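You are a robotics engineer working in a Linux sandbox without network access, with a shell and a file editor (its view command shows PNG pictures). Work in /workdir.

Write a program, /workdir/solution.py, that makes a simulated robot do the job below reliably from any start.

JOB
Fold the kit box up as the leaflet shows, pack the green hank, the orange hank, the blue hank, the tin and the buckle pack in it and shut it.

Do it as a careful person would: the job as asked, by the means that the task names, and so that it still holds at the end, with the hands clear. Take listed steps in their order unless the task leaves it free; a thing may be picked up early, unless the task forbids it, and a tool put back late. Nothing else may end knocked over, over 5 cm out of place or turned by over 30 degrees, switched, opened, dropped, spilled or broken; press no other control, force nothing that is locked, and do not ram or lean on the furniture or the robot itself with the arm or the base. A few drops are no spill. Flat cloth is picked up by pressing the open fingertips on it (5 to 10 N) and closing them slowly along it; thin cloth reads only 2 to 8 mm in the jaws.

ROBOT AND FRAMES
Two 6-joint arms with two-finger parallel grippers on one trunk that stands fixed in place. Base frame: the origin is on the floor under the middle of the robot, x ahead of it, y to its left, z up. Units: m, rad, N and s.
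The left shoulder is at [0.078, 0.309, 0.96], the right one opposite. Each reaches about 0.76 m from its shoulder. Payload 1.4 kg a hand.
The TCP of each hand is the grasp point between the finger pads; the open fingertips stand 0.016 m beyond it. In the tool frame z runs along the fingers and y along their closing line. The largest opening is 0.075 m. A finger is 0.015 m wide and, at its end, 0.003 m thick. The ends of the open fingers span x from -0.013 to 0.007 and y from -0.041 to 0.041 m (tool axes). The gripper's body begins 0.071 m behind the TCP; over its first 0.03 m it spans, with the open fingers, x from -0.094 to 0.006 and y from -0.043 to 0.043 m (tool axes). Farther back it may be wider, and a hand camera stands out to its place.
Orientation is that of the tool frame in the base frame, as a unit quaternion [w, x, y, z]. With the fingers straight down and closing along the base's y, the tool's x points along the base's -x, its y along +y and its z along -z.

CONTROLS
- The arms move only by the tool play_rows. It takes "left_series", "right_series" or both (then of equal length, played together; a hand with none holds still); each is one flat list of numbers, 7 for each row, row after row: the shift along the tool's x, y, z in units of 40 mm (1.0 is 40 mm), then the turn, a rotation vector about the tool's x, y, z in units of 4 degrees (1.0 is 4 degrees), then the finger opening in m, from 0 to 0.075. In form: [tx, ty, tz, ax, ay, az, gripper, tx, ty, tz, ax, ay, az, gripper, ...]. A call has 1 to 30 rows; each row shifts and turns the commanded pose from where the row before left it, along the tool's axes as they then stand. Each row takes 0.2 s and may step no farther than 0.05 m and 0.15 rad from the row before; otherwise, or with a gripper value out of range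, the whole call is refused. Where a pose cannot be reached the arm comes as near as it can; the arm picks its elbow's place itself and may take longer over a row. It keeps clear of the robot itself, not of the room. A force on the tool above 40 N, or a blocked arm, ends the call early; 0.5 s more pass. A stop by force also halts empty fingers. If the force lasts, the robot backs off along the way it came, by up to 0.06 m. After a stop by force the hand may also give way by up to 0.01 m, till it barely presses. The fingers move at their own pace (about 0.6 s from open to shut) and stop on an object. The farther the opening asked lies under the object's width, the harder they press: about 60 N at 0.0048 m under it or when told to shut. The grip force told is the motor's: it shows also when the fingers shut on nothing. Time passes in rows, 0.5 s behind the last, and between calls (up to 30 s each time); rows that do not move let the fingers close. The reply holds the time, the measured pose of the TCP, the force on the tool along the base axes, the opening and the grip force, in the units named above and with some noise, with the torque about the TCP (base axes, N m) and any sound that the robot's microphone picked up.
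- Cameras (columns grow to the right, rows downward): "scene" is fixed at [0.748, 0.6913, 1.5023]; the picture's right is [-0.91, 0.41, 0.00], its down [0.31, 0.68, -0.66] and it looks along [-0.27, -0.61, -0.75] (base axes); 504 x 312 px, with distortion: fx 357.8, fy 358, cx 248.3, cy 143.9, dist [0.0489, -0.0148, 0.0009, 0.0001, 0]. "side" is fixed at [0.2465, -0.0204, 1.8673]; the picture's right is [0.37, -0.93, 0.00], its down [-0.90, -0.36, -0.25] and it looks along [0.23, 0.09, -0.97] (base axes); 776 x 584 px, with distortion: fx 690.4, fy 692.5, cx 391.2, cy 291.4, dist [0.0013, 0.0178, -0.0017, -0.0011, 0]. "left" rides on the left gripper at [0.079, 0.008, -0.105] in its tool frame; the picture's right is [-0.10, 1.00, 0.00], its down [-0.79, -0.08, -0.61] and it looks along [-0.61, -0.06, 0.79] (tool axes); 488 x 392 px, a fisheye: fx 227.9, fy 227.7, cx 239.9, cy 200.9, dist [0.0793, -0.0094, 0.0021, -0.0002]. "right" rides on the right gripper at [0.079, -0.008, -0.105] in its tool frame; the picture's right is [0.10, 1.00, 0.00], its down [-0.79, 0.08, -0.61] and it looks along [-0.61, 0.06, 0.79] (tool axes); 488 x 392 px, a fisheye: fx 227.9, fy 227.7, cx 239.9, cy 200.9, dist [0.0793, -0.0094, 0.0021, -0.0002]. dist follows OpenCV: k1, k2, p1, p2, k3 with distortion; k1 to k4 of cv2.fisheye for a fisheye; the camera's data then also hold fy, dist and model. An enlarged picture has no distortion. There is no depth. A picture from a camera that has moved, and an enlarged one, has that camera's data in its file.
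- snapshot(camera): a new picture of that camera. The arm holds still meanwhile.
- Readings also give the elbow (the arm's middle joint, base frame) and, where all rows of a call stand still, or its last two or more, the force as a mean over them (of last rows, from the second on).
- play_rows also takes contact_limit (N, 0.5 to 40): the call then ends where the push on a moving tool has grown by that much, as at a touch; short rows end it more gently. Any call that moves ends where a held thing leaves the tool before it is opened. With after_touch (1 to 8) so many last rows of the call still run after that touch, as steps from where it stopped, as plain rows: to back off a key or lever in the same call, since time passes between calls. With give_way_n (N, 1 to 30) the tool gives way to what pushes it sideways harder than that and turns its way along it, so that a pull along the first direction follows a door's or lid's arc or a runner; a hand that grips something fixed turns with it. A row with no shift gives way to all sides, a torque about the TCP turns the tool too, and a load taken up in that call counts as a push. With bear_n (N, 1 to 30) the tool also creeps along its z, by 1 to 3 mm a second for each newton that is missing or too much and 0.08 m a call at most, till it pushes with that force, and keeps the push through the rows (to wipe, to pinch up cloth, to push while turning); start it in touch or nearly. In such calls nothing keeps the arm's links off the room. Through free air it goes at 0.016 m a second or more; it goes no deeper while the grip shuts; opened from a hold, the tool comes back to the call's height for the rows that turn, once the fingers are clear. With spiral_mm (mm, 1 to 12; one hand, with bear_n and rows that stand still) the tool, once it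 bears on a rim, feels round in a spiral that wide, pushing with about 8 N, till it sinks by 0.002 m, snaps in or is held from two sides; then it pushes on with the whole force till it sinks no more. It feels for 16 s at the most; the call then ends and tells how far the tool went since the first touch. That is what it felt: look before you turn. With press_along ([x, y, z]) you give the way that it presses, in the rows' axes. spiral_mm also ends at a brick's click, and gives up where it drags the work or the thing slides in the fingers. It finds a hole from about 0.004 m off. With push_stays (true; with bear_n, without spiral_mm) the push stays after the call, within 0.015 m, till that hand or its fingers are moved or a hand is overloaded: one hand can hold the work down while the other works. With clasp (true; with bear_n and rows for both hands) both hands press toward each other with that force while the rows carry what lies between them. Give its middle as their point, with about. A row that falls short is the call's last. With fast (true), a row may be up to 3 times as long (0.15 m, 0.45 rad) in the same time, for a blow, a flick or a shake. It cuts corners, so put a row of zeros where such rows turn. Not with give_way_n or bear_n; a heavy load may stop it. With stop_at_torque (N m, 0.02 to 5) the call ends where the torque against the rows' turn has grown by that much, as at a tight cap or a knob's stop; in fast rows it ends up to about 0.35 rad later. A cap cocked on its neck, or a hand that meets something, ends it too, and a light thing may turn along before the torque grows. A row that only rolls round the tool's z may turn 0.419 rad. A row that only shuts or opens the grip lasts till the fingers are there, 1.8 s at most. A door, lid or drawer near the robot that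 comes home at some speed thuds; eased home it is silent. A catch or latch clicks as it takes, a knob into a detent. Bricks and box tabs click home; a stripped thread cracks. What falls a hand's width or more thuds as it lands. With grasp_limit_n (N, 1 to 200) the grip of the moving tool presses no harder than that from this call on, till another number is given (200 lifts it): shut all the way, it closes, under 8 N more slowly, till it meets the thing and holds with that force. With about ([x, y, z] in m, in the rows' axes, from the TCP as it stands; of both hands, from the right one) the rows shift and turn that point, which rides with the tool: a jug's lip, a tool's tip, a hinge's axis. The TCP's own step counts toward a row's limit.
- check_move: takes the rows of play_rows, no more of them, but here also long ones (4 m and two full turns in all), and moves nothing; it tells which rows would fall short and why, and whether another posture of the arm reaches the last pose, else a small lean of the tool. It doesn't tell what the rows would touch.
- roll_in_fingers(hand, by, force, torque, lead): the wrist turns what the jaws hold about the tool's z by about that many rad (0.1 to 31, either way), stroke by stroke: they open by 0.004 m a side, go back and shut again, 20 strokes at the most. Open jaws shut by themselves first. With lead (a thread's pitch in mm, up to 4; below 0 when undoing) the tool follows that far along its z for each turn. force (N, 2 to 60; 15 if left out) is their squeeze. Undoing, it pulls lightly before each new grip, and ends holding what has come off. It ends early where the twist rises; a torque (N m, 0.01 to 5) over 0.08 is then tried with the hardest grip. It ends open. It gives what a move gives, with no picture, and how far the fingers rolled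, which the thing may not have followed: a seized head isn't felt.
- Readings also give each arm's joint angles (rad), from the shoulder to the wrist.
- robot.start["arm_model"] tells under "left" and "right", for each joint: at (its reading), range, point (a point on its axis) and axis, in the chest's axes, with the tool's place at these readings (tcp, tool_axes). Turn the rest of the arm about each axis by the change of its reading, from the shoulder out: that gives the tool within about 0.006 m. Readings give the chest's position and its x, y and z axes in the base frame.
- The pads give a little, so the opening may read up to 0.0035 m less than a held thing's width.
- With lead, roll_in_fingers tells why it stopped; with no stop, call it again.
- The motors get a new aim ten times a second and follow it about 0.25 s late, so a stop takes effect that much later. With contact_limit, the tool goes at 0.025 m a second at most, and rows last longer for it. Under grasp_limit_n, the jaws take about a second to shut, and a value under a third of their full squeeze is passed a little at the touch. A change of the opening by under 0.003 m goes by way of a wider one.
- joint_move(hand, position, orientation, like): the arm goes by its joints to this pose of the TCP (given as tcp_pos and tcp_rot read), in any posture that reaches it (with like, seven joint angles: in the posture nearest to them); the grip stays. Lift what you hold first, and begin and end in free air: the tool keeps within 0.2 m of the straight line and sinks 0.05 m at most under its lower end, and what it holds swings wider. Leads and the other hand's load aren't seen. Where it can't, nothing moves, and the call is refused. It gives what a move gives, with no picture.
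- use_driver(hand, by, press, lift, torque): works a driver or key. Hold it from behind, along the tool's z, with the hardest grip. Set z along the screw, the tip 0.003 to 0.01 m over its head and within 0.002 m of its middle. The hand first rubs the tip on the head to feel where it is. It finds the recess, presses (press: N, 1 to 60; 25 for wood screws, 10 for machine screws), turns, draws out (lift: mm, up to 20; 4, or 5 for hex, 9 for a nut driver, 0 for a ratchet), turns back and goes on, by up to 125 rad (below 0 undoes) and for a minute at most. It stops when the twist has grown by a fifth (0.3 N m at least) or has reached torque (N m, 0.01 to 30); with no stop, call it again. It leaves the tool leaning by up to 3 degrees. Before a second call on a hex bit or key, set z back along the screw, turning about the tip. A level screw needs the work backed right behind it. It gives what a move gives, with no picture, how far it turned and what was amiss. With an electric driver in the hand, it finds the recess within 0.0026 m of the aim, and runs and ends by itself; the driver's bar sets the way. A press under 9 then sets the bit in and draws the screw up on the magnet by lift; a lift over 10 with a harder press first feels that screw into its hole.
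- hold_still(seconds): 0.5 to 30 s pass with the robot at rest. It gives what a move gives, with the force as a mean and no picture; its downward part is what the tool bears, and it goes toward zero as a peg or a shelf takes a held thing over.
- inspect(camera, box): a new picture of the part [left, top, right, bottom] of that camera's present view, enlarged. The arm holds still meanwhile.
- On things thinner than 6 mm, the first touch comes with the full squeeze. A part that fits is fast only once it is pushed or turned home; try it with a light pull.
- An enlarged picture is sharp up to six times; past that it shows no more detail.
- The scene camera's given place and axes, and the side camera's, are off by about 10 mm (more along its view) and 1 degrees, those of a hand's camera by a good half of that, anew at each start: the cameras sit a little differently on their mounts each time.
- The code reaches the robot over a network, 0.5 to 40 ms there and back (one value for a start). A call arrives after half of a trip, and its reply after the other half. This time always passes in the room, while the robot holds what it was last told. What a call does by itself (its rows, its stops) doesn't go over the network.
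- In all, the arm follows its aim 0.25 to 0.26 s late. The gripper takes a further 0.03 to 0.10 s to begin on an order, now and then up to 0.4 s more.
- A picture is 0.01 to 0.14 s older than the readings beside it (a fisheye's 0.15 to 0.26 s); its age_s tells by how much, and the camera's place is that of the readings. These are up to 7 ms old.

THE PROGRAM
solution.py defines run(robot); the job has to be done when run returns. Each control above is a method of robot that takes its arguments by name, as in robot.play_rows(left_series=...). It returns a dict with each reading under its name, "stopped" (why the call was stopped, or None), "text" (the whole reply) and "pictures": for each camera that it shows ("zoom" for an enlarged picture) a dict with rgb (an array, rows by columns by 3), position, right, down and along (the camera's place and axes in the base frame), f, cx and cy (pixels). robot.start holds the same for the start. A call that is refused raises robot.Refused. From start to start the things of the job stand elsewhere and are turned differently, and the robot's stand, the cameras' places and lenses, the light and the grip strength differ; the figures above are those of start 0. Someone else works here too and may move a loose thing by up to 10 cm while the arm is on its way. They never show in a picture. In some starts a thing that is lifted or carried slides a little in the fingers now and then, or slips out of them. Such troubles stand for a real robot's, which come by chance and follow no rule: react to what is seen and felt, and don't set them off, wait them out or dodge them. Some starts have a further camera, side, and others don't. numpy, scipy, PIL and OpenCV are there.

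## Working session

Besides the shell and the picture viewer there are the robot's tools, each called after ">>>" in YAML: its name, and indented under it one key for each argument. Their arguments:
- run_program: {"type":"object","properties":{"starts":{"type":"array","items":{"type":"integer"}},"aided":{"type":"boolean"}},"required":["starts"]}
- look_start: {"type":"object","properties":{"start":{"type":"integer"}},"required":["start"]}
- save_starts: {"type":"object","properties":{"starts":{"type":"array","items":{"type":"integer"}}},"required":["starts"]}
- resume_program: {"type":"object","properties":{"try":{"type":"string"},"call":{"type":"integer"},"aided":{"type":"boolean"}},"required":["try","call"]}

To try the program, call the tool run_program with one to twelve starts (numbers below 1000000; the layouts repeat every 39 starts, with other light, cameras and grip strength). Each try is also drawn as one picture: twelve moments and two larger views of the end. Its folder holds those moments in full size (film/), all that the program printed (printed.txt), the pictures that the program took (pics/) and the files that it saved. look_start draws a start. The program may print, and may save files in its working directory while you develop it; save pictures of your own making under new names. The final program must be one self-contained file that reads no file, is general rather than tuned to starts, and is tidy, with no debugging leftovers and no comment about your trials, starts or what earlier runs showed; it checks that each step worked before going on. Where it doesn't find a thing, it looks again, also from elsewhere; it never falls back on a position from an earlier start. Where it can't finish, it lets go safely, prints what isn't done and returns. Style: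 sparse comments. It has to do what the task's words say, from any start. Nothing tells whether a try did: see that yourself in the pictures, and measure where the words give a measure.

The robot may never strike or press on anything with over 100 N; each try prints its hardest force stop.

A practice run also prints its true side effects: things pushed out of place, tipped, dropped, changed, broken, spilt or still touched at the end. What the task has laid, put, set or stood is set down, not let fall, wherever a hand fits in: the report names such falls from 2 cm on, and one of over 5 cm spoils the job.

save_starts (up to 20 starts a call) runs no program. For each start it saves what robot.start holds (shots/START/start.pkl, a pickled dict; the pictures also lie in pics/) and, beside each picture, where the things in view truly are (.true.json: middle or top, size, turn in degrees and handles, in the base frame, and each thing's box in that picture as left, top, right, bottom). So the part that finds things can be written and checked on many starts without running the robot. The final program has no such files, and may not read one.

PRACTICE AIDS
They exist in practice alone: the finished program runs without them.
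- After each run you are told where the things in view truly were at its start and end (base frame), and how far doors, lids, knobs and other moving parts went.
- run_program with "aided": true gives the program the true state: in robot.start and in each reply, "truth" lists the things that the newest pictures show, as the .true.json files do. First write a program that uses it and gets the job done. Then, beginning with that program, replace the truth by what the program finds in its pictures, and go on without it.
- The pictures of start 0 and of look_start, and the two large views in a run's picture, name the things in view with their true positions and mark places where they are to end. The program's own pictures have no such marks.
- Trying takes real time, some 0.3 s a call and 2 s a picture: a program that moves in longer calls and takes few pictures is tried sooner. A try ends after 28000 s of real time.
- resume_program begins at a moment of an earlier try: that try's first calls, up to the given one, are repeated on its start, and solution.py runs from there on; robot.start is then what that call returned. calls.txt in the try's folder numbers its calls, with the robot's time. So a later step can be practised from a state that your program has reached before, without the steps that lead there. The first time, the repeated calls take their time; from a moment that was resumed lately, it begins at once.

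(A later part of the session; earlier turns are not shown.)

```bash
cd /workdir; python3 dev/cl.py 102_start141/ 20 | cut -c1-200 | head -50; ls runs/102_start141/my/*.png | tail -8
```

```text
/workdir/runs/102_start141/
24 gripped R tip -1 -161 1 miss 1 2 0 F -0 -4 25 w 65.5 g 13 {} @302,-0.059,-21,0
 look 7 right 0.89 {T=5 I=5} [310 -58 338]
30 after R tip 1 -164 82 miss -1 2 1 F 4 1 -1 w 75.0 g 0 {T=7} @303,-0.056,-21,0
 stroke inner wall flip -1 lean -20 tilt 41 along 0 pin 3.0 shut 4.0
36 gripped R tip -1 -168 1 miss 1 3 1 F -1 -3 23 w 54.8 g 9 {} @302,-0.059,-21,0
 look 9 right 0.95 {I=14} [310 -61 338]
42 after R tip 1 -171 83 miss -1 -1 -0 F 2 4 0 w 74.9 g 0 {I=8} @302,-0.059,-21,0
 stroke inner wall flip -1 lean -20 tilt 34 along 0 pin 3.0 shut 4.0
48 gripped R tip -0 -166 3 miss -0 1 1 F -0 -2 25 w 52.9 g 14 {T=5 F=-2} @302,-0.059,-21,0
49 mid 3 tilt 17 R tip -0 -162 9 miss 0 -1 2 F -3 -4 27 w 52.7 g 14 {I=17 T=12} @302,-0.059,-21,0
  fingers [ -0.6 -188.8  17.6  -0.1 -135.6  1.1]
50 mid 5 tilt 34 R tip -1 -156 15 miss 1 -4 3 F -3 -4 27 w 52.4 g 12 {I=25 T=22} @302,-0.059,-21,0
  fingers [ -1.3 -179.3  30.4  -0.4 -133.2  -0.2]
51 mid 8 tilt 33 R tip -1 -156 15 miss 1 -4 3 F -3 -3 26 w 52.4 g 11 {} @302,-0.059,-21,0
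  fingers [ -1.3 -179.2  30.4  -0.5 -133.  -0.2]
55 after R tip 1 -177 82 miss -0 2 1 F 0 -1 -2 w 74.8 g 0 {I=10 T=8} @302,-0.059,-21,0
 stroke inner wall flip -1 lean -20 tilt 34 along 0 pin 3.0 shut 4.0
61 gripped R tip -1 -166 2 miss 0 1 1 F -2 -2 24 w 52.9 g 14 {T=6} @302,-0.059,-21,0
62 mid 3 tilt 18 R tip -1 -162 10 miss 1 -1 1 F -2 -3 26 w 52.6 g 12 {I=19 T=13} @302,-0.059,-21,0
  fingers [ -1.1 -188.6  18.  -0.6 -135.7  1.1]
63 mid 5 tilt 33 R tip -2 -157 15 miss 2 -3 3 F -3 -4 26 w 52.1 g 10 {I=27 T=22} @302,-0.059,-21,0
  fingers [ -2. -179.7  30.  -1.1 -133.6  -0.2]
64 mid 8 tilt 33 R tip -2 -156 15 miss 2 -4 3 F -2 -2 28 w 52.1 g 10 {} @302,-0.059,-21,0
  fingers [ -2. -179.5  29.9  -1.1 -133.4  -0.3]
 look 15 right 0.94 {I=16} [309 -60 338]
68 after R tip 1 -176 80 miss -0 1 2 F 1 -0 -2 w 74.4 g 0 {I=11 T=8} @302,-0.059,-21,0
runs/102_start141/my/008.png
runs/102_start141/my/009.png
runs/102_start141/my/010.png
runs/102_start141/my/011.png
runs/102_start141/my/012.png
runs/102_start141/my/013.png
runs/102_start141/my/014.png
runs/102_start141/my/015.png
```

```bash
cd /workdir; wc -l src/*
```

```text
   200 src/a_geometry.py
   111 src/b_box.py
   366 src/c_world.py
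   184 src/c_x_scene.py
   315 src/d_rig.py
   805 src/f_fold.py
   517 src/g_job.py
  2498 total
```

```bash
cd /workdir; cat src/f_fold.py
```

```text
# A way to do something: its cost, the hand, a function that gives its keys, and the stroke it belongs to.
Plan = namedtuple("Plan", "cost hand keys stroke", defaults=(None,))
# For each wall that lies flat at first: its height, and the middle and half length of its straight edge (mm).
WALLS = {"side": (53, 0, 55), "wing": (45, 227, 22), "flap": (45.4, 0, 55), "top": (58.5, 0, 22), "wall": (51.6, 0, 22)}
FRONT = ("front wall", "wall top", "inner wall")
LID = ("back wall", "lid", "flap", "left wing", "right wing")
SIDES, WINGS = ("left side", "right side"), ("left wing", "right wing")
EARS = [f"{side} {end} ear" for end in ("front", "back") for side in ("left", "right")]
HEEL = mm([-94, 0, -87])
PIN_FORCE, PIN_GRIP, HOLD_FORCE = 25, 15, 18
GRIP_FOLD, MOST_GAP = 132, 0.08


def fingertip(point, R, width=0.0, force=np.zeros(3), offset=np.zeros(3)):
    """The key that puts the middle of the fingertips, or the place that far beside it, at a point."""
    lever = R[:, 2] * TIP + offset
    return Key(point - lever, R, width, np.r_[force, np.cross(lever, force)])


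def raised(key, height):
    return Key(key.p + EZ * height, key.R, key.width)


def landing(key, force=2.0):
    """The last keys of a soft descent onto something firm."""
    free = [raised(key, height) for height in (0.016, 0.01, 0.005, 0)]
    return free + [free[-1]._replace(push=np.r_[0, 0, -force * share, 0, 0, 0]) for share in (0.5, 1)]


def backed(key, distance):
    return Key(key.p - key.R[:, 2] * distance, key.R, key.width)


def upright(yaw, lean=0, toward=EX):
    """A hand that points down, turned by yaw, its wrist leaning toward a direction."""
    return turn(np.cross(EZ, toward), lean) @ turn(EZ, yaw) @ DOWN


def abreast(point, R, edges, out):
    """Shifts the shut fingers' tip along a level direction until the hand just touches one of these edges."""
    spheres = hand_spheres(0.0)
    d = (point + (spheres[:, :3] - EZ * TIP) @ R.T)[:, None] - np.array(edges)
    half = (spheres[:, 3:] - 0.002) ** 2 - d[..., 2] ** 2
    return point + out * np.where(half > 0, np.sqrt(abs(half)) - d @ out, -0.01).max()


STANCES = [(lean, upright(yaw, lean, turn(EZ, way) @ EX)) for yaw in range(0, 360, 30)
           for lean, way in [(0, 0), *itertools.product((15, 30), range(0, 360, 90))]]


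def crease_frame(world, name, along):
    """A place on a flat panel's crease, the way out from it, and the height of the wall beyond."""
    (R, t), panel = world.frame(), PANELS[name]
    height, middle, half = mm(WALLS[name.split()[-1]])
    origin = panel.pivot * [1, 1, 0] + abs(panel.axis) * (middle + along * half)
    return R @ origin + t, R @ np.cross(EZ, panel.axis), height


class Stroke:
    """One finger pins the card behind a crease; the other grips the wall's edge and lifts it as the hand tilts.

    Once the wall stands steeply between the fingers, the edge slides on the pad and the closing grip folds it over.
    """

    def __init__(self, world, name, along, flip, lean, tilt):
        self.world, self.name, self.along, self.flip, self.lean, self.tilt = world, name, along, flip, lean, tilt
        self.height, angles = crease_frame(world, name, along)[2], world.angles()
        start = angles[name] + (angles["inner wall"] if name == "wall top" else 0)
        self.first = np.interp(start, (6, 16), (-2.5, 2))
        self.reach = self.height * np.cos(rad(start)) + CARD / 2 * np.sin(rad(start))
        self.rise = self.height * np.sin(rad(start)) - CARD / 2
        self.pin = 0.003 if name == "inner wall" else np.clip(OPEN - self.reach - 0.007, 0.009, 0.04)
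        self.open = min(OPEN, self.reach + self.pin + 0.012)
        self.shut = max(0.004, self.pin * np.sin(rad(GRIP_FOLD)) / np.sin(rad(GRIP_FOLD - tilt)))

    def stuck_angle(self, tilt):
        shift = self.pin * (np.sin(rad(tilt)) - np.sin(rad(self.first))) - self.reach * np.sin(rad(self.first))
        return tilt + deg(np.arcsin(min(1, (self.rise + CARD / 2 + shift) / self.height)))

    def slides(self, tilt):
        return self.stuck_angle(tilt) - tilt > 45

    def span(self, tilt):
        stuck = self.pin * np.cos(rad(tilt)) + self.height * np.cos(rad(self.stuck_angle(tilt) - tilt))
        return self.shut if self.slides(tilt) and tilt > 0.6 * self.tilt else stuck

    def key(self, tilt, span, width=None, up=0.0, back=0.0, force=PIN_FORCE, heel=0.0):
        crease, out, _ = crease_frame(self.world, self.name, self.along)
        closing = out * np.cos(rad(tilt)) + EZ * np.sin(rad(tilt))
        tool = turn(closing, self.lean) @ axes(out * np.sin(rad(tilt)) - EZ * np.cos(rad(tilt)), closing * self.flip)
        point = crease - out * self.pin + EZ * (CARD + up) - tool[:, 2] * back
        key = fingertip(point, tool, span if width is None else width, -EZ * force, -closing * span / 2)
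        share = heel * (self.rise < 0.005)
        return key._replace(push=key.push + np.r_[0, 0, 0, np.cross(closing * span * share, -EZ * force)])

    def keys(self):
        return [self.key(self.first, self.open, up=self.rise + 0.025, force=0), self.key(self.first, self.open),
                *(self.key(t, self.span(t)) for t in (self.tilt / 2, self.tilt)),
                self.key(self.tilt * 0.6, self.open, back=0.05, force=0)]


class Folder(Rig):
    def __init__(self, robot):
        super().__init__(robot)
        self.table, self.chosen, self.shunned = WORKTOP, [], []

    def look(self, hand, view=None):
        """Brings the box's model up to date with a new picture."""
        view = view or self.view(hand)
        matched = self.world.fit(view)
        self.seen(view, matched)
        if matched < 0.5 and self.world.overlap(view)[0] > 0.1:
            raise Lost("the box is not as expected")
        return view

    def check(self, hand):
        """A last look before a plan is carried out."""
        before = self.world.x[BOX:].copy()
        view = self.look(hand)
        if (abs(self.world.x[BOX:] - before) > [0.025, 0.025, 0.12] + [rad(17)] * len(CREASES)).any():
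            raise Moved("the box is not as it seemed")
        return view

    def measure(self, hand, name, low, high):
        """Looks for a crease's angle anywhere in this range, if need be again from higher up."""
        for again in (False, True):
            if again:
                self.move(hand, [raised(Key(*self.world.tool(hand, self.aim[hand])), 0.035)], rest=2)
            view = self.view(hand)
            self.world.fit(view)
            angle, lead = self.world.gauge(view, name, np.arange(low, high, 3))
            log("gauge", name, angle, round(lead))
            if lead > 10:
                if abs(angle - self.angle(name)) > 5:
                    self.world.expect(name, angle, 3)
                break
        self.look(hand, view)

    def angle(self, name):
        return self.world.angles()[name]

    def bent(self):
        """The angle between the front wall and the inner wall."""
        return self.angle("wall top") + self.angle("inner wall")

    def seen(self, view, matched):
        pass

    def trace(self, *_):
        pass

    def wait(self, seconds):
        self.note(self.robot.hold_still(seconds=seconds))

    @contextmanager
    def touching(self, hand):
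        """Work on the card, which may shift it; after a stop the hand eases its grip and draws back."""
        entry = self.aim[hand]
        try:
            yield
        except Stopped as why:
            log("stopped", why)
            self.trace("stop", None)
            self.shunned += self.chosen
            self.withdraw(hand, entry)
            self.free_hands()
            self.world.loosen(0.015, 5)
        self.world.loosen(0.004, 1.2)

    def free_hands(self):
        for hand in sorted(HANDS, key=lambda h: (h not in self.astray, self.push[h].any())):
            with suppress(Trouble):
                if hand in self.astray or self.push[hand].any():
                    self.withdraw(hand)

    def withdraw(self, hand, *on):
        q, width = self.q[hand], min(OPEN, self.opening(hand) + 0.02)
        chain = [q, *self.lifted(hand, q)[:2][-1:], *on]
        way = [q] * 4 + self.pace(hand, chain, 0.6) + chain[-1:] * 2
        self.play({hand: [(q, width, np.zeros(6)) for q in way]})
        if hand in self.astray:
            self.realign(hand)

    def at(self, x, y, z):
        """A point given in mm in the box's frame."""
        R, t = self.world.frame()
        return R @ mm([x, y, z]) + t

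    def borne(self, point):
        return point[0] > self.table[0, 0] + 0.012

    def blocks(self, *without):
        return self.obstacles() + slabs({n: p for n, p in self.world.places().items() if n not in without})

    def ranked(self, plans, blocks, beside=None):
        """The plans that keep clear of joint limits and obstacles, best first, each with its joint angles."""
        waiting = []
        for plan in sorted(plans, key=lambda plan: plan.cost):
            while waiting and waiting[0][0].cost <= plan.cost:
                yield waiting.pop(0)
            Q, margin = self.rate(plan.hand, plan.keys(), blocks, beside)
            if margin > 0:
                travel = abs(Q[0, 0] - self.aim[plan.hand]).max()
                failures = sum(hand == plan.hand and abs(q - Q[0, 0]).max() < 0.2 for hand, q in self.shunned)
                waiting.append((plan._replace(cost=plan.cost + 2 * (1 - margin) + 0.2 * travel + failures), Q))
                waiting.sort(key=lambda entry: entry[0].cost)
        yield from waiting

    def adopt(self, plan):
        """Notes how a plan starts, so that another is preferred if it fails."""
        self.chosen.append((plan.hand, self.solve(plan.hand, plan.keys()[0])))
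        return plan

    def choose(self, plans, blocks, what, beside=None):
        for plan, _ in self.ranked(plans, blocks, beside):
            return self.adopt(plan)
        raise OutOfReach(f"no way to reach {what}")

    def lift_edge(self, name):
        plans = []
        for along, flip, lean, tilt in itertools.product((0, -1, 1), (1, -1), (0, -20, 20), (48, 41, 34, 27, 20)):
            stroke = Stroke(self.world, name, along, flip, lean, tilt)
            wanted = 34 if name != "inner wall" and (stroke.rise < 0.005 or stroke.pin > 0.032) else 48
            cost = abs(tilt - wanted) / 12 + 0.2 * abs(along) + abs(lean) / 50
            crease, out, _ = crease_frame(self.world, name, along)
            if self.borne(crease - out * stroke.pin):
                plans += [Plan(cost, hand, stroke.keys, stroke) for hand in HANDS]
        _, hand, _, stroke = self.choose(plans, self.blocks(name), f"the {name}")
        self.go({hand: stroke.keys()[0], other(hand): self.parked(other(hand))})
        self.check(hand)
        self.vet(hand, stroke.keys())
        first, slides = stroke.first, stroke.slides(stroke.tilt)
        angle = 0.54 * (120 if slides else stroke.stuck_angle(stroke.tilt)) - 4
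        back = stroke.tilt if slides else next(t for t in np.arange(first, 50) if stroke.stuck_angle(t) > angle)
        tilts = [*np.linspace(first, stroke.tilt, 5), *[stroke.tilt] * 9, *np.linspace(stroke.tilt, back, 5)[1:]]
        grip, wide = partial(stroke.key, first, stroke.span(first), 0.02, force=24), stroke.open
        with self.touching(hand):
            self.move(hand, [*landing(stroke.key(first, wide, force=0)), stroke.key(first, wide, force=24, heel=0.35),
                             grip(heel=0.35)], rest=4, grasp_limit_n=14)
            self.trace("gripped", hand, stroke)
            if self.opening(hand) > stroke.span(first) + 0.002:
                self.move(hand, [grip(heel=0.15)], rest=3)
                self.trace("eased", hand)
            keys = [stroke.key(t, stroke.span(t), stroke.shut, force=PIN_FORCE - 4 * (i > 13)) for i, t in enumerate(tilts)]
            keys += [stroke.key(back, wide, force=force) for force in (20, 18, 10, 0)]
            self.play({hand: self.steps(hand, keys)}, grasp_limit_n=PIN_GRIP, fast=True)
            self.move(hand, [stroke.key(back, wide, back=0.035, force=0), stroke.key(15, OPEN, up=0.07, force=0)],
                      0.2, 0.7, rest=2)
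        if name == "wall top":
            self.world.expect(name, 0.3 * angle, 3)
            self.world.expect("inner wall", 0.7 * angle, 10)
        else:
            self.world.expect(name, angle, 12)
        self.look(hand)
        self.trace("after", hand)

    def holds(self, spots):
        """Plans to press the card down at one of these spots (mm)."""
        def keys(spot, R):
            return [fingertip(self.at(*spot, 3), R, force=-EZ * HOLD_FORCE)]

        return [Plan(0.15 * i + lean / 60, hand, partial(keys, spot, R))
                for i, spot in enumerate(spots) if self.borne(self.at(*spot, 0))
                for lean, R in STANCES for hand in HANDS]

    def partners(self, plans):
        """The feasible plans with their spheres; the fingers above their tips have to be clear too."""
        blocks, found = self.blocks(), []
        for plan, Q in self.ranked(plans, blocks):
            centres, radii = self.arms[plan.hand].spheres(Q, 0.0)
            if gaps(blocks, centres[:1, -8:-4], radii[-8:-4])[0] > 0.006:
                found.append((plan, (centres, radii)))
        return found

    def partner(self, hand, Q, partners):
        """The cheapest partner that keeps clear of this hand's postures, with its cost."""
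        spheres, best = self.arms[hand].spheres(Q, 0.05), (np.inf, None)
        for plan, theirs in partners:
            if plan.hand != hand and plan.cost < best[0]:
                gap = sphere_gap(spheres, theirs)
                cost = plan.cost + max(0, 2 - gap / 0.015)
                if gap > 0.008 and cost < best[0]:
                    best = cost, plan
        return best

    def pair(self, plans, blocks, spots, what):
        """The best plan for which the other hand can hold the card down, and that hold."""
        holds, best = self.partners(self.holds(spots)), (np.inf, None, None)
        for plan, Q in itertools.islice(self.ranked(plans, blocks), 40):
            if plan.cost > best[0]:
                break
            cost, hold = self.partner(plan.hand, Q, holds)
            if plan.cost + cost < best[0]:
                best = plan.cost + cost, plan, hold
        if best[1] is None:
            raise OutOfReach(f"no way to reach {what} with both hands")
        return self.adopt(best[1]), self.adopt(best[2])

    def assisted(self, plans, blocks, spots, what):
        """Takes a hand to the start of the best plan, with the other one pressing the card down."""
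        for holder in (h for h in HANDS if self.push[h].any()):
            tip = self.tip(holder)
            if min(norm(self.at(*spot, 3) - tip) for spot in spots) < 0.025:
                beside = np.array([[self.aim[holder]], [self.sent(holder)]])
                for plan, _ in self.ranked([p for p in plans if p.hand != holder and p.cost < 1], blocks, beside):
                    self.go({plan.hand: self.adopt(plan).keys()[0]})
< truncated lines 309-547 >
...f, hand, x, flip):
        """Presses the pinched wall down till its tabs enter; as the fingers open, the whole push drives them home."""
        heel = partial(self.heel_key, x, flip)
        q = self.solve(hand, heel(0))
        force = min(28, MOST_GAP / norm(self.arms[hand].jacobian(q)[2][:3] @ self.bending(hand, q, heel(0, 1).push)))
        for grip in (13, 18, 10, 25):
            self.move(hand, [heel(0, 2, 60)], 0.06, 0.3, rest=3, grasp_limit_n=grip)
            self.move(hand, [heel(0, force)], rest=5)
            self.trace("press %.0f" % force, hand)
            self.move(hand, [heel(18, force)], rest=8)
            self.trace("open", hand)
            if self.clicked:
                break
        self.move(hand, [heel(18)])

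    def roll_front(self, rebend):
        """Rolls the front wall in, or if it stands already, presses its tabs home."""
        standing = self.angle("front wall") > 80
        spots = [(x, y) for y in (25, 45, 65) for x in (0, -45, 45)]
        plans = self.front_plans(self.seat_keys if standing else partial(self.roll_keys, rebend=rebend), (55, 65), (-55, -42, -66))
        plan = self.assisted(plans, self.blocks(*FRONT, *SIDES, *EARS), spots, "the front wall")
        hand, keys = plan.hand, plan.keys()
        log("roll", hand, plan.keys.args, round(plan.cost, 2))
        pinched = standing
        with self.touching(hand):
            if standing:
                self.move(hand, keys[1:2], 0.08)
            else:
                self.move(hand, keys[1:7], 0.06, rest=1, grasp_limit_n=200)
                self.trace("roll", hand)
            if not standing and self.opening(hand) < 0.045:
                for extra in (3, 6, 9):
                    if self.pose(hand)[0][2] > keys[6].p[2] + 0.005:
                        self.move(hand, [plan.keys(extra=extra)[6]], rest=2)
                        self.trace("harder", hand)
                self.move(hand, keys[7:9], 0.06, rest=5)
                self.trace("pinch", hand)
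                pinched = 0.005 < self.opening(hand) < 0.012 and self.pose(hand)[0][2] < keys[8].p[2] + 0.015
            if pinched:
                self.press_tabs(hand, *plan.keys.args[:2])
            back = keys[1::-1] if standing else keys[-2:-4:-1] if self.clicked else keys[5::-1]
            self.move(hand, [raised(key, 0.004) for key in back], 0.1, rest=2)
        shut = {name: (89, 1.5) for name in (*FRONT, *SIDES, *EARS[:2])}
        sprung = dict(zip(FRONT, ((48, 10), (30 if pinched else 8, 8), (65, 12))))
        self.go({hand: self.overlook(hand, -110, 140)})
        self.decide(hand, [shut] if self.clicked else [shut, sprung] if pinched else [sprung])
        self.trace("rolled", hand)

    def overlook(self, hand, y, height):
        """The key from which a hand's camera looks down on the box at this place along it (mm)."""
        tilts = [turn(EY, -pitch) for pitch in (0, 8, 16, 24)]
        keys = [Key(self.at(0, y, 0) + E @ mm([12, 0, height]), E @ DOWN, OPEN) for E in tilts]
        return next((key for key in keys if self.rate(hand, [key], self.furniture)[1] > 0.2), keys[-1])

    def decide(self, hand, outcomes):
        """Takes on the outcome, given as creases' angles and spreads, that a new picture bears out best."""
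        world, view, results = self.world, self.view(hand), []
        start = world.x, world.P
        for outcome in outcomes:
            world.x, world.P = start[0].copy(), start[1].copy()
            for name, (angle, spread) in outcome.items():
                world.expect(name, angle, spread)
            results.append((world.fit(view) + np.dot(world.overlap(view), (-3, 2)), world.x, world.P))
        log("decide", [round(r[0], 2) for r in results])
        _, world.x, world.P = max(results, key=lambda result: result[0])
        self.look(hand, view)

    def lid_point(self, x, back, lid, y, depth=0, panel="lid", **angles):
        E, t = fold({**self.world.angles(), "back wall": back, "lid": lid, **angles}, *self.world.frame())[panel]
        return E @ mm([x, y, depth]) + t

    def raise_keys(self, s, flip, lean):
        """The hand pinches a wing and draws the lid up by it, keeping it taut."""
        R, wing = self.world.frame()[0], "left wing" if s < 0 else "right wing"

        def key(back, width, pull=0.0):
            tool = R @ turn(EX, lean + back / 3) @ axes(-EZ, flip * EX)
            return fingertip(self.lid_point(s * 113, back, 0, 228, 1.5, wing), tool, width,
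                             R @ turn(EX, back) @ [0, pull, pull / 2])

        first, last = key(self.world.angles()["back wall"], 0.045), key(35, 0.04)
        keys = [key(back, 0.0, pull) for back, pull in ((20, 4), (40, 4), (55, 4), (70, 3), (50, 0), (35, 0))]
        return [backed(first, 0.05), first, first._replace(width=0.0), *keys, last, backed(last, 0.05)]

    def raise_lid(self):
        plans = [Plan(abs(lean + 10) / 30, hand, partial(self.raise_keys, s, flip, lean))
                 for hand in HANDS for s in (-1, 1) for flip in (1, -1) for lean in (5, -10, -25)]
        spots = [(0, -22), (-45, -22), (45, -22), (0, 10)]
        plan = self.assisted(plans, self.blocks(*LID), spots, "the lid")
        hand, keys = plan.hand, plan.keys()
        log("raise", hand, plan.keys.args)
        with self.touching(hand):
            self.move(hand, keys[1:3], rest=4, grasp_limit_n=40)
            self.move(hand, keys[3:7], 0.12, rest=10)
            self.trace("up", None)
            self.move(hand, keys[7:], 0.15, rest=2)
        self.world.expect("back wall", 25, 10)
        self.world.expect("lid", 0, 5)
        self.look(hand)

    def astride(self, flip, lean, tilt):
        """A hand whose fingers close along the box, its wrist tilted away from the front."""
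        return self.world.frame()[0] @ turn(EX, -tilt) @ turn(EY, lean) @ axes(-EZ, flip * EY)

    def corner_key(self, x, flip, lean, total, press=3.5, forward=0.0):
        """One finger presses on the lid; the other, behind the back wall, keeps the box from sliding."""
        B, R = self.world.frame()[0], self.astride(flip, lean, np.interp(total, (138, 147, 153, 180), (25, 33, 35, 10.5)))
        point = self.lid_point(x, 90, total - 90, np.interp(total, (147, 152, 180), (189, 196, 199)))
        width = OPEN if total < 150 else 0.066
        half = R[:, 1] * flip * (width + 0.003) / 2
        key = fingertip(point, R, width, B @ turn(EX, total) @ EZ * press, -half)
        return key._replace(push=key.push + fingertip(point, R, width, -B[:, 1] * forward, half).push)

    def push_keys(self, x, flip, lean, tilt):
        """The shut fingers push the lid over from behind; a lid that is bent already, close to its crease."""
        angles, B, R = self.world.angles(), self.world.frame()[0], self.astride(flip, lean, tilt)
        start = angles["back wall"] + angles["lid"]
        reach, shift, end, push = (155, 50, 96 + angles["lid"], 4) if angles["lid"] > 20 else (240, 80, 110, 2.5)

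        def key(total, bend=25, gap=0.0, force=push):
            back = min(total - angles["lid"], 90)
            edge, tip = (self.lid_point(x, back, total - back, y, 0, "flap", flap=angles["flap"] + bend) for y in (288, 333))
            beside = abreast(edge + R[:, 2] * min(0.04, edge[2] - TABLE - 0.015), R, [edge, tip], B[:, 1])
            share = np.clip((total - shift) / 30, 0, 1)
            point = beside * (1 - share) + self.lid_point(x, back, total - back, reach) * share + B[:, 1] * gap
            return fingertip(point, R, 0.0, B @ turn(EX, max(total, 60)) @ EZ * force)

        first = key(start, 0, 0.018, 0)
        keys = [backed(first, 0.09), first, *map(key, np.linspace(start, end, 8))]
        for total, y in ((max(124, end), 208), (max(135, end), 189)):
            keys.append(fingertip(self.lid_point(x, 90, total - 90, y), R, 0.0, B @ turn(EX, total) @ EZ * 3))
        return keys + [self.corner_key(x, flip, lean, *row) for row in ((135, 3), (153, 3.5, 6), (180, 10))]

    def tuck_keys(self, x, R, total=154, flap=58, force=5.5):
        """The shut fingers hold the tray by its front wall; then they fold the flap in and draw it down."""
        B = self.world.frame()[0]

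        def on_flap(angle, push=0.0, gap=0):
            point = self.lid_point(x, 90, total - 90, 323, -2 - gap, "flap", flap=angle)
            return fingertip(point, R, 0.0, unit(self.at(x, 81.5, 54.5) - point) * push)

        def at(y, z, push=(0, 0)):
            return fingertip(self.at(x, y, z), R, 0.0, B @ [0, *push])

        keys = [at(-80, 57, (4, -18)), at(-81, 62), at(-140, 105)]
        keys += [on_flap(flap, 0, 15), on_flap(flap), on_flap(80, 3), on_flap(102, force)]
        return keys + [at(-68, 57, (force - 1, -1)), at(-75, 63), at(-95, 70), keys[2]]

    def lid_plans(self):
        """One hand's way to hold the tray and tuck the flap, and the other's to push the lid over."""
        B, blocks, found = self.world.frame()[0], self.blocks(*LID), []
        tucks = [Plan(abs(lean - 33) / 30 + abs(x) / 100 + abs(way) / 80 + abs(np.sin(rad(yaw))), hand,
                      partial(self.tuck_keys, x, B @ upright(yaw, lean, turn(EZ, way) @ -EY)))
                 for hand in HANDS for x in (0, -30, 30) for lean in (25, 33, 42) for way in (0, -30, 30)
                 for yaw in (0, -30, 30, 150, 180, 210)]
        for tuck, Q in itertools.islice(self.ranked(tucks, blocks), 12):
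            hand, x = other(tuck.hand), tuck.keys.args[0]
            pushes = [Plan(abs(tilt - 25) / 30 + abs(lean) / 30 + abs(shift) / 50, hand,
                           partial(self.push_keys, x + shift, flip, lean, tilt))
                      for shift in (0, -25, 25) for flip in (1, -1) for lean in (0, -12, 12, -24, 24) for tilt in (25, 12, 0)]
            for push, _ in itertools.islice(self.ranked(pushes, blocks, Q[:, [0] * 13 + [6, 7]]), 1):
                found.append((tuck, push))
            if len(found) == 2:
                break
        if not found:
            raise OutOfReach("no way to reach the lid with both hands")
        return min(found, key=lambda plans: sum(plan.cost for plan in plans))

    def hold_ridge(self, plan):
        """Presses on the top of the front wall; where the fingers slip off it, they try a little farther over."""
        hand, (B, t), shift = plan.hand, self.world.frame(), 0.0
        for _ in range(4):
            pressed = plan.keys()[0]
            pressed = pressed._replace(p=pressed.p + B[:, 1] * shift)
            self.move(hand, [raised(pressed, 0.008)], 0.15, rest=1)
            self.settle(hand)
            self.move(hand, [*landing(pressed)[2:], pressed], rest=2)
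            self.trace("hold", None)
            _, y, z = B.T @ (self.tip(hand) - t)
            if z > 0.0485:
                return
            shift -= np.sign(y + 0.079) * 0.0035
            self.let_go(hand)
        raise Trouble("the fingers find no hold on the front wall")

    def fingers(self, hand):
        """Both fingertips in the box's frame, the one nearer to its front first."""
        (B, t), closing = self.world.frame(), self.pose(hand)[1][:, 1]
        tips = (self.tip(hand) + np.outer((-0.5, 0.5), closing) * (self.opening(hand) + 0.003) - t) @ B
        return tips[tips[:, 1].argsort()]

    def lid_angle(self, hand):
        """The lid's slope, as told by the finger that rests on it."""
        _, y, z = self.fingers(hand)[0]
        return deg(np.arctan2(z - 0.0545, y - 0.0815)) % 360

    def tuck_flap(self, tuck, push, force):
        """Folds the flap behind the front wall and presses the lid down; tells whether it went all the way."""
        front, rear, corner = tuck.hand, push.hand, partial(self.corner_key, *push.keys.args[:3])

        def both(keys, speed, before, after):
            ours = self.line(front, keys, speed)
            theirs = self.steps(rear, [corner(*row) for row in np.linspace(before, after, len(ours) + 1)[1:]])
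            self.play({front: ours + ours[-1:] * 2, rear: theirs})

        def depth():
            return self.fingers(rear)[1, 1] - self.fingers(front)[:, 1].mean()

        self.move(rear, [corner(153)], 0.04, rest=2)
        self.trace("lower %.0f %s" % (self.lid_angle(rear), self.fingers(rear).round(3)[:, 1:].ravel()), None)
        self.world.expect("back wall", 89, 3)
        self.world.expect("lid", self.lid_angle(rear) - 89, 4)
        self.world.unsettle("flap", 6)
        self.look(front)
        keys = partial(tuck.keys, np.clip(self.lid_angle(rear), 148, 160), np.clip(self.angle("flap"), 35, 70))
        self.move(front, keys()[3:5], 0.08)
        both(keys(force)[5:7], 0.03, (153, 3.5, 0), (154, 3.5, force))
        while depth() > 0.152 and force < 12:
            self.trace("short %.0f %.1f" % (self.lid_angle(rear), depth() * 1e3), None)
            force += 2
            both(keys(force)[6:7], 0.03, (154, 3.5, force), (154, 3.5, force))
        self.trace("in %.0f %.1f" % (self.lid_angle(rear), depth() * 1e3), None)
        both(keys(force)[7:8], 0.02, (154, 3.5, force), (167, 4.5, force))
        self.trace("down %.0f %.1f" % (self.lid_angle(rear), depth() * 1e3), None)
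        if depth() > 0.155 or self.lid_angle(rear) < 163:
            both([keys(3)[6], keys()[3]], 0.04, (167, 3, force), (153, 3, -2))
            return False
        both(keys()[8:9], 0.01, (167, 4.5, force), (175, 8, 0))
        self.trace("tucked %.0f" % self.lid_angle(rear), None)
        self.move(front, keys()[9:])
        self.move(rear, [corner(181, 12)], 0.03, rest=4)
        self.trace("pressed %.1f" % self.lid_angle(rear), None)
        return self.lid_angle(rear) > 180

    def shut_lid(self):
        tuck, push = self.lid_plans()
        front, rear = self.adopt(tuck).hand, self.adopt(push).hand
        log("lid", front, round(tuck.cost, 2), tuck.keys.args[0], round(push.cost, 2), push.keys.args[0])
        self.go({front: raised(tuck.keys()[0], 0.06), rear: push.keys()[0]})
        self.check(rear)
        self.check(front)
        self.vet(front, tuck.keys())
        self.vet(rear, push.keys())
        with self.touching(rear):
            self.hold_ridge(tuck)
            self.move(rear, push.keys()[1:-3], 0.1)
            self.trace("pushed", None)
            self.move(rear, push.keys()[-3:-2], 0.03, rest=1)
            self.trace("opened %s" % self.fingers(rear).round(3)[:, 1:].ravel(), None)
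            self.move(front, tuck.keys()[1:3], 0.15)
            self.move(rear, [self.corner_key(*push.keys.args[:3], 147), self.corner_key(*push.keys.args[:3], 149)], 0.06)
            any(self.tuck_flap(tuck, push, force) for force in (5.5, 7.5, 9.5))
            self.wait(3)
            self.let_go(rear)
        self.go({rear: self.parked(rear), front: tuck.keys()[2]})
        shut = {**{name: (89, 2) for name in LID}, "lid": (88, 6)}
        ajar = [{"back wall": (back, 12), "lid": (lid, 15), "flap": (60, 8)} for back, lid in ((50, 45), (80, 65))]
        self.decide(front, [shut, *ajar])
        self.trace("done", None)
```

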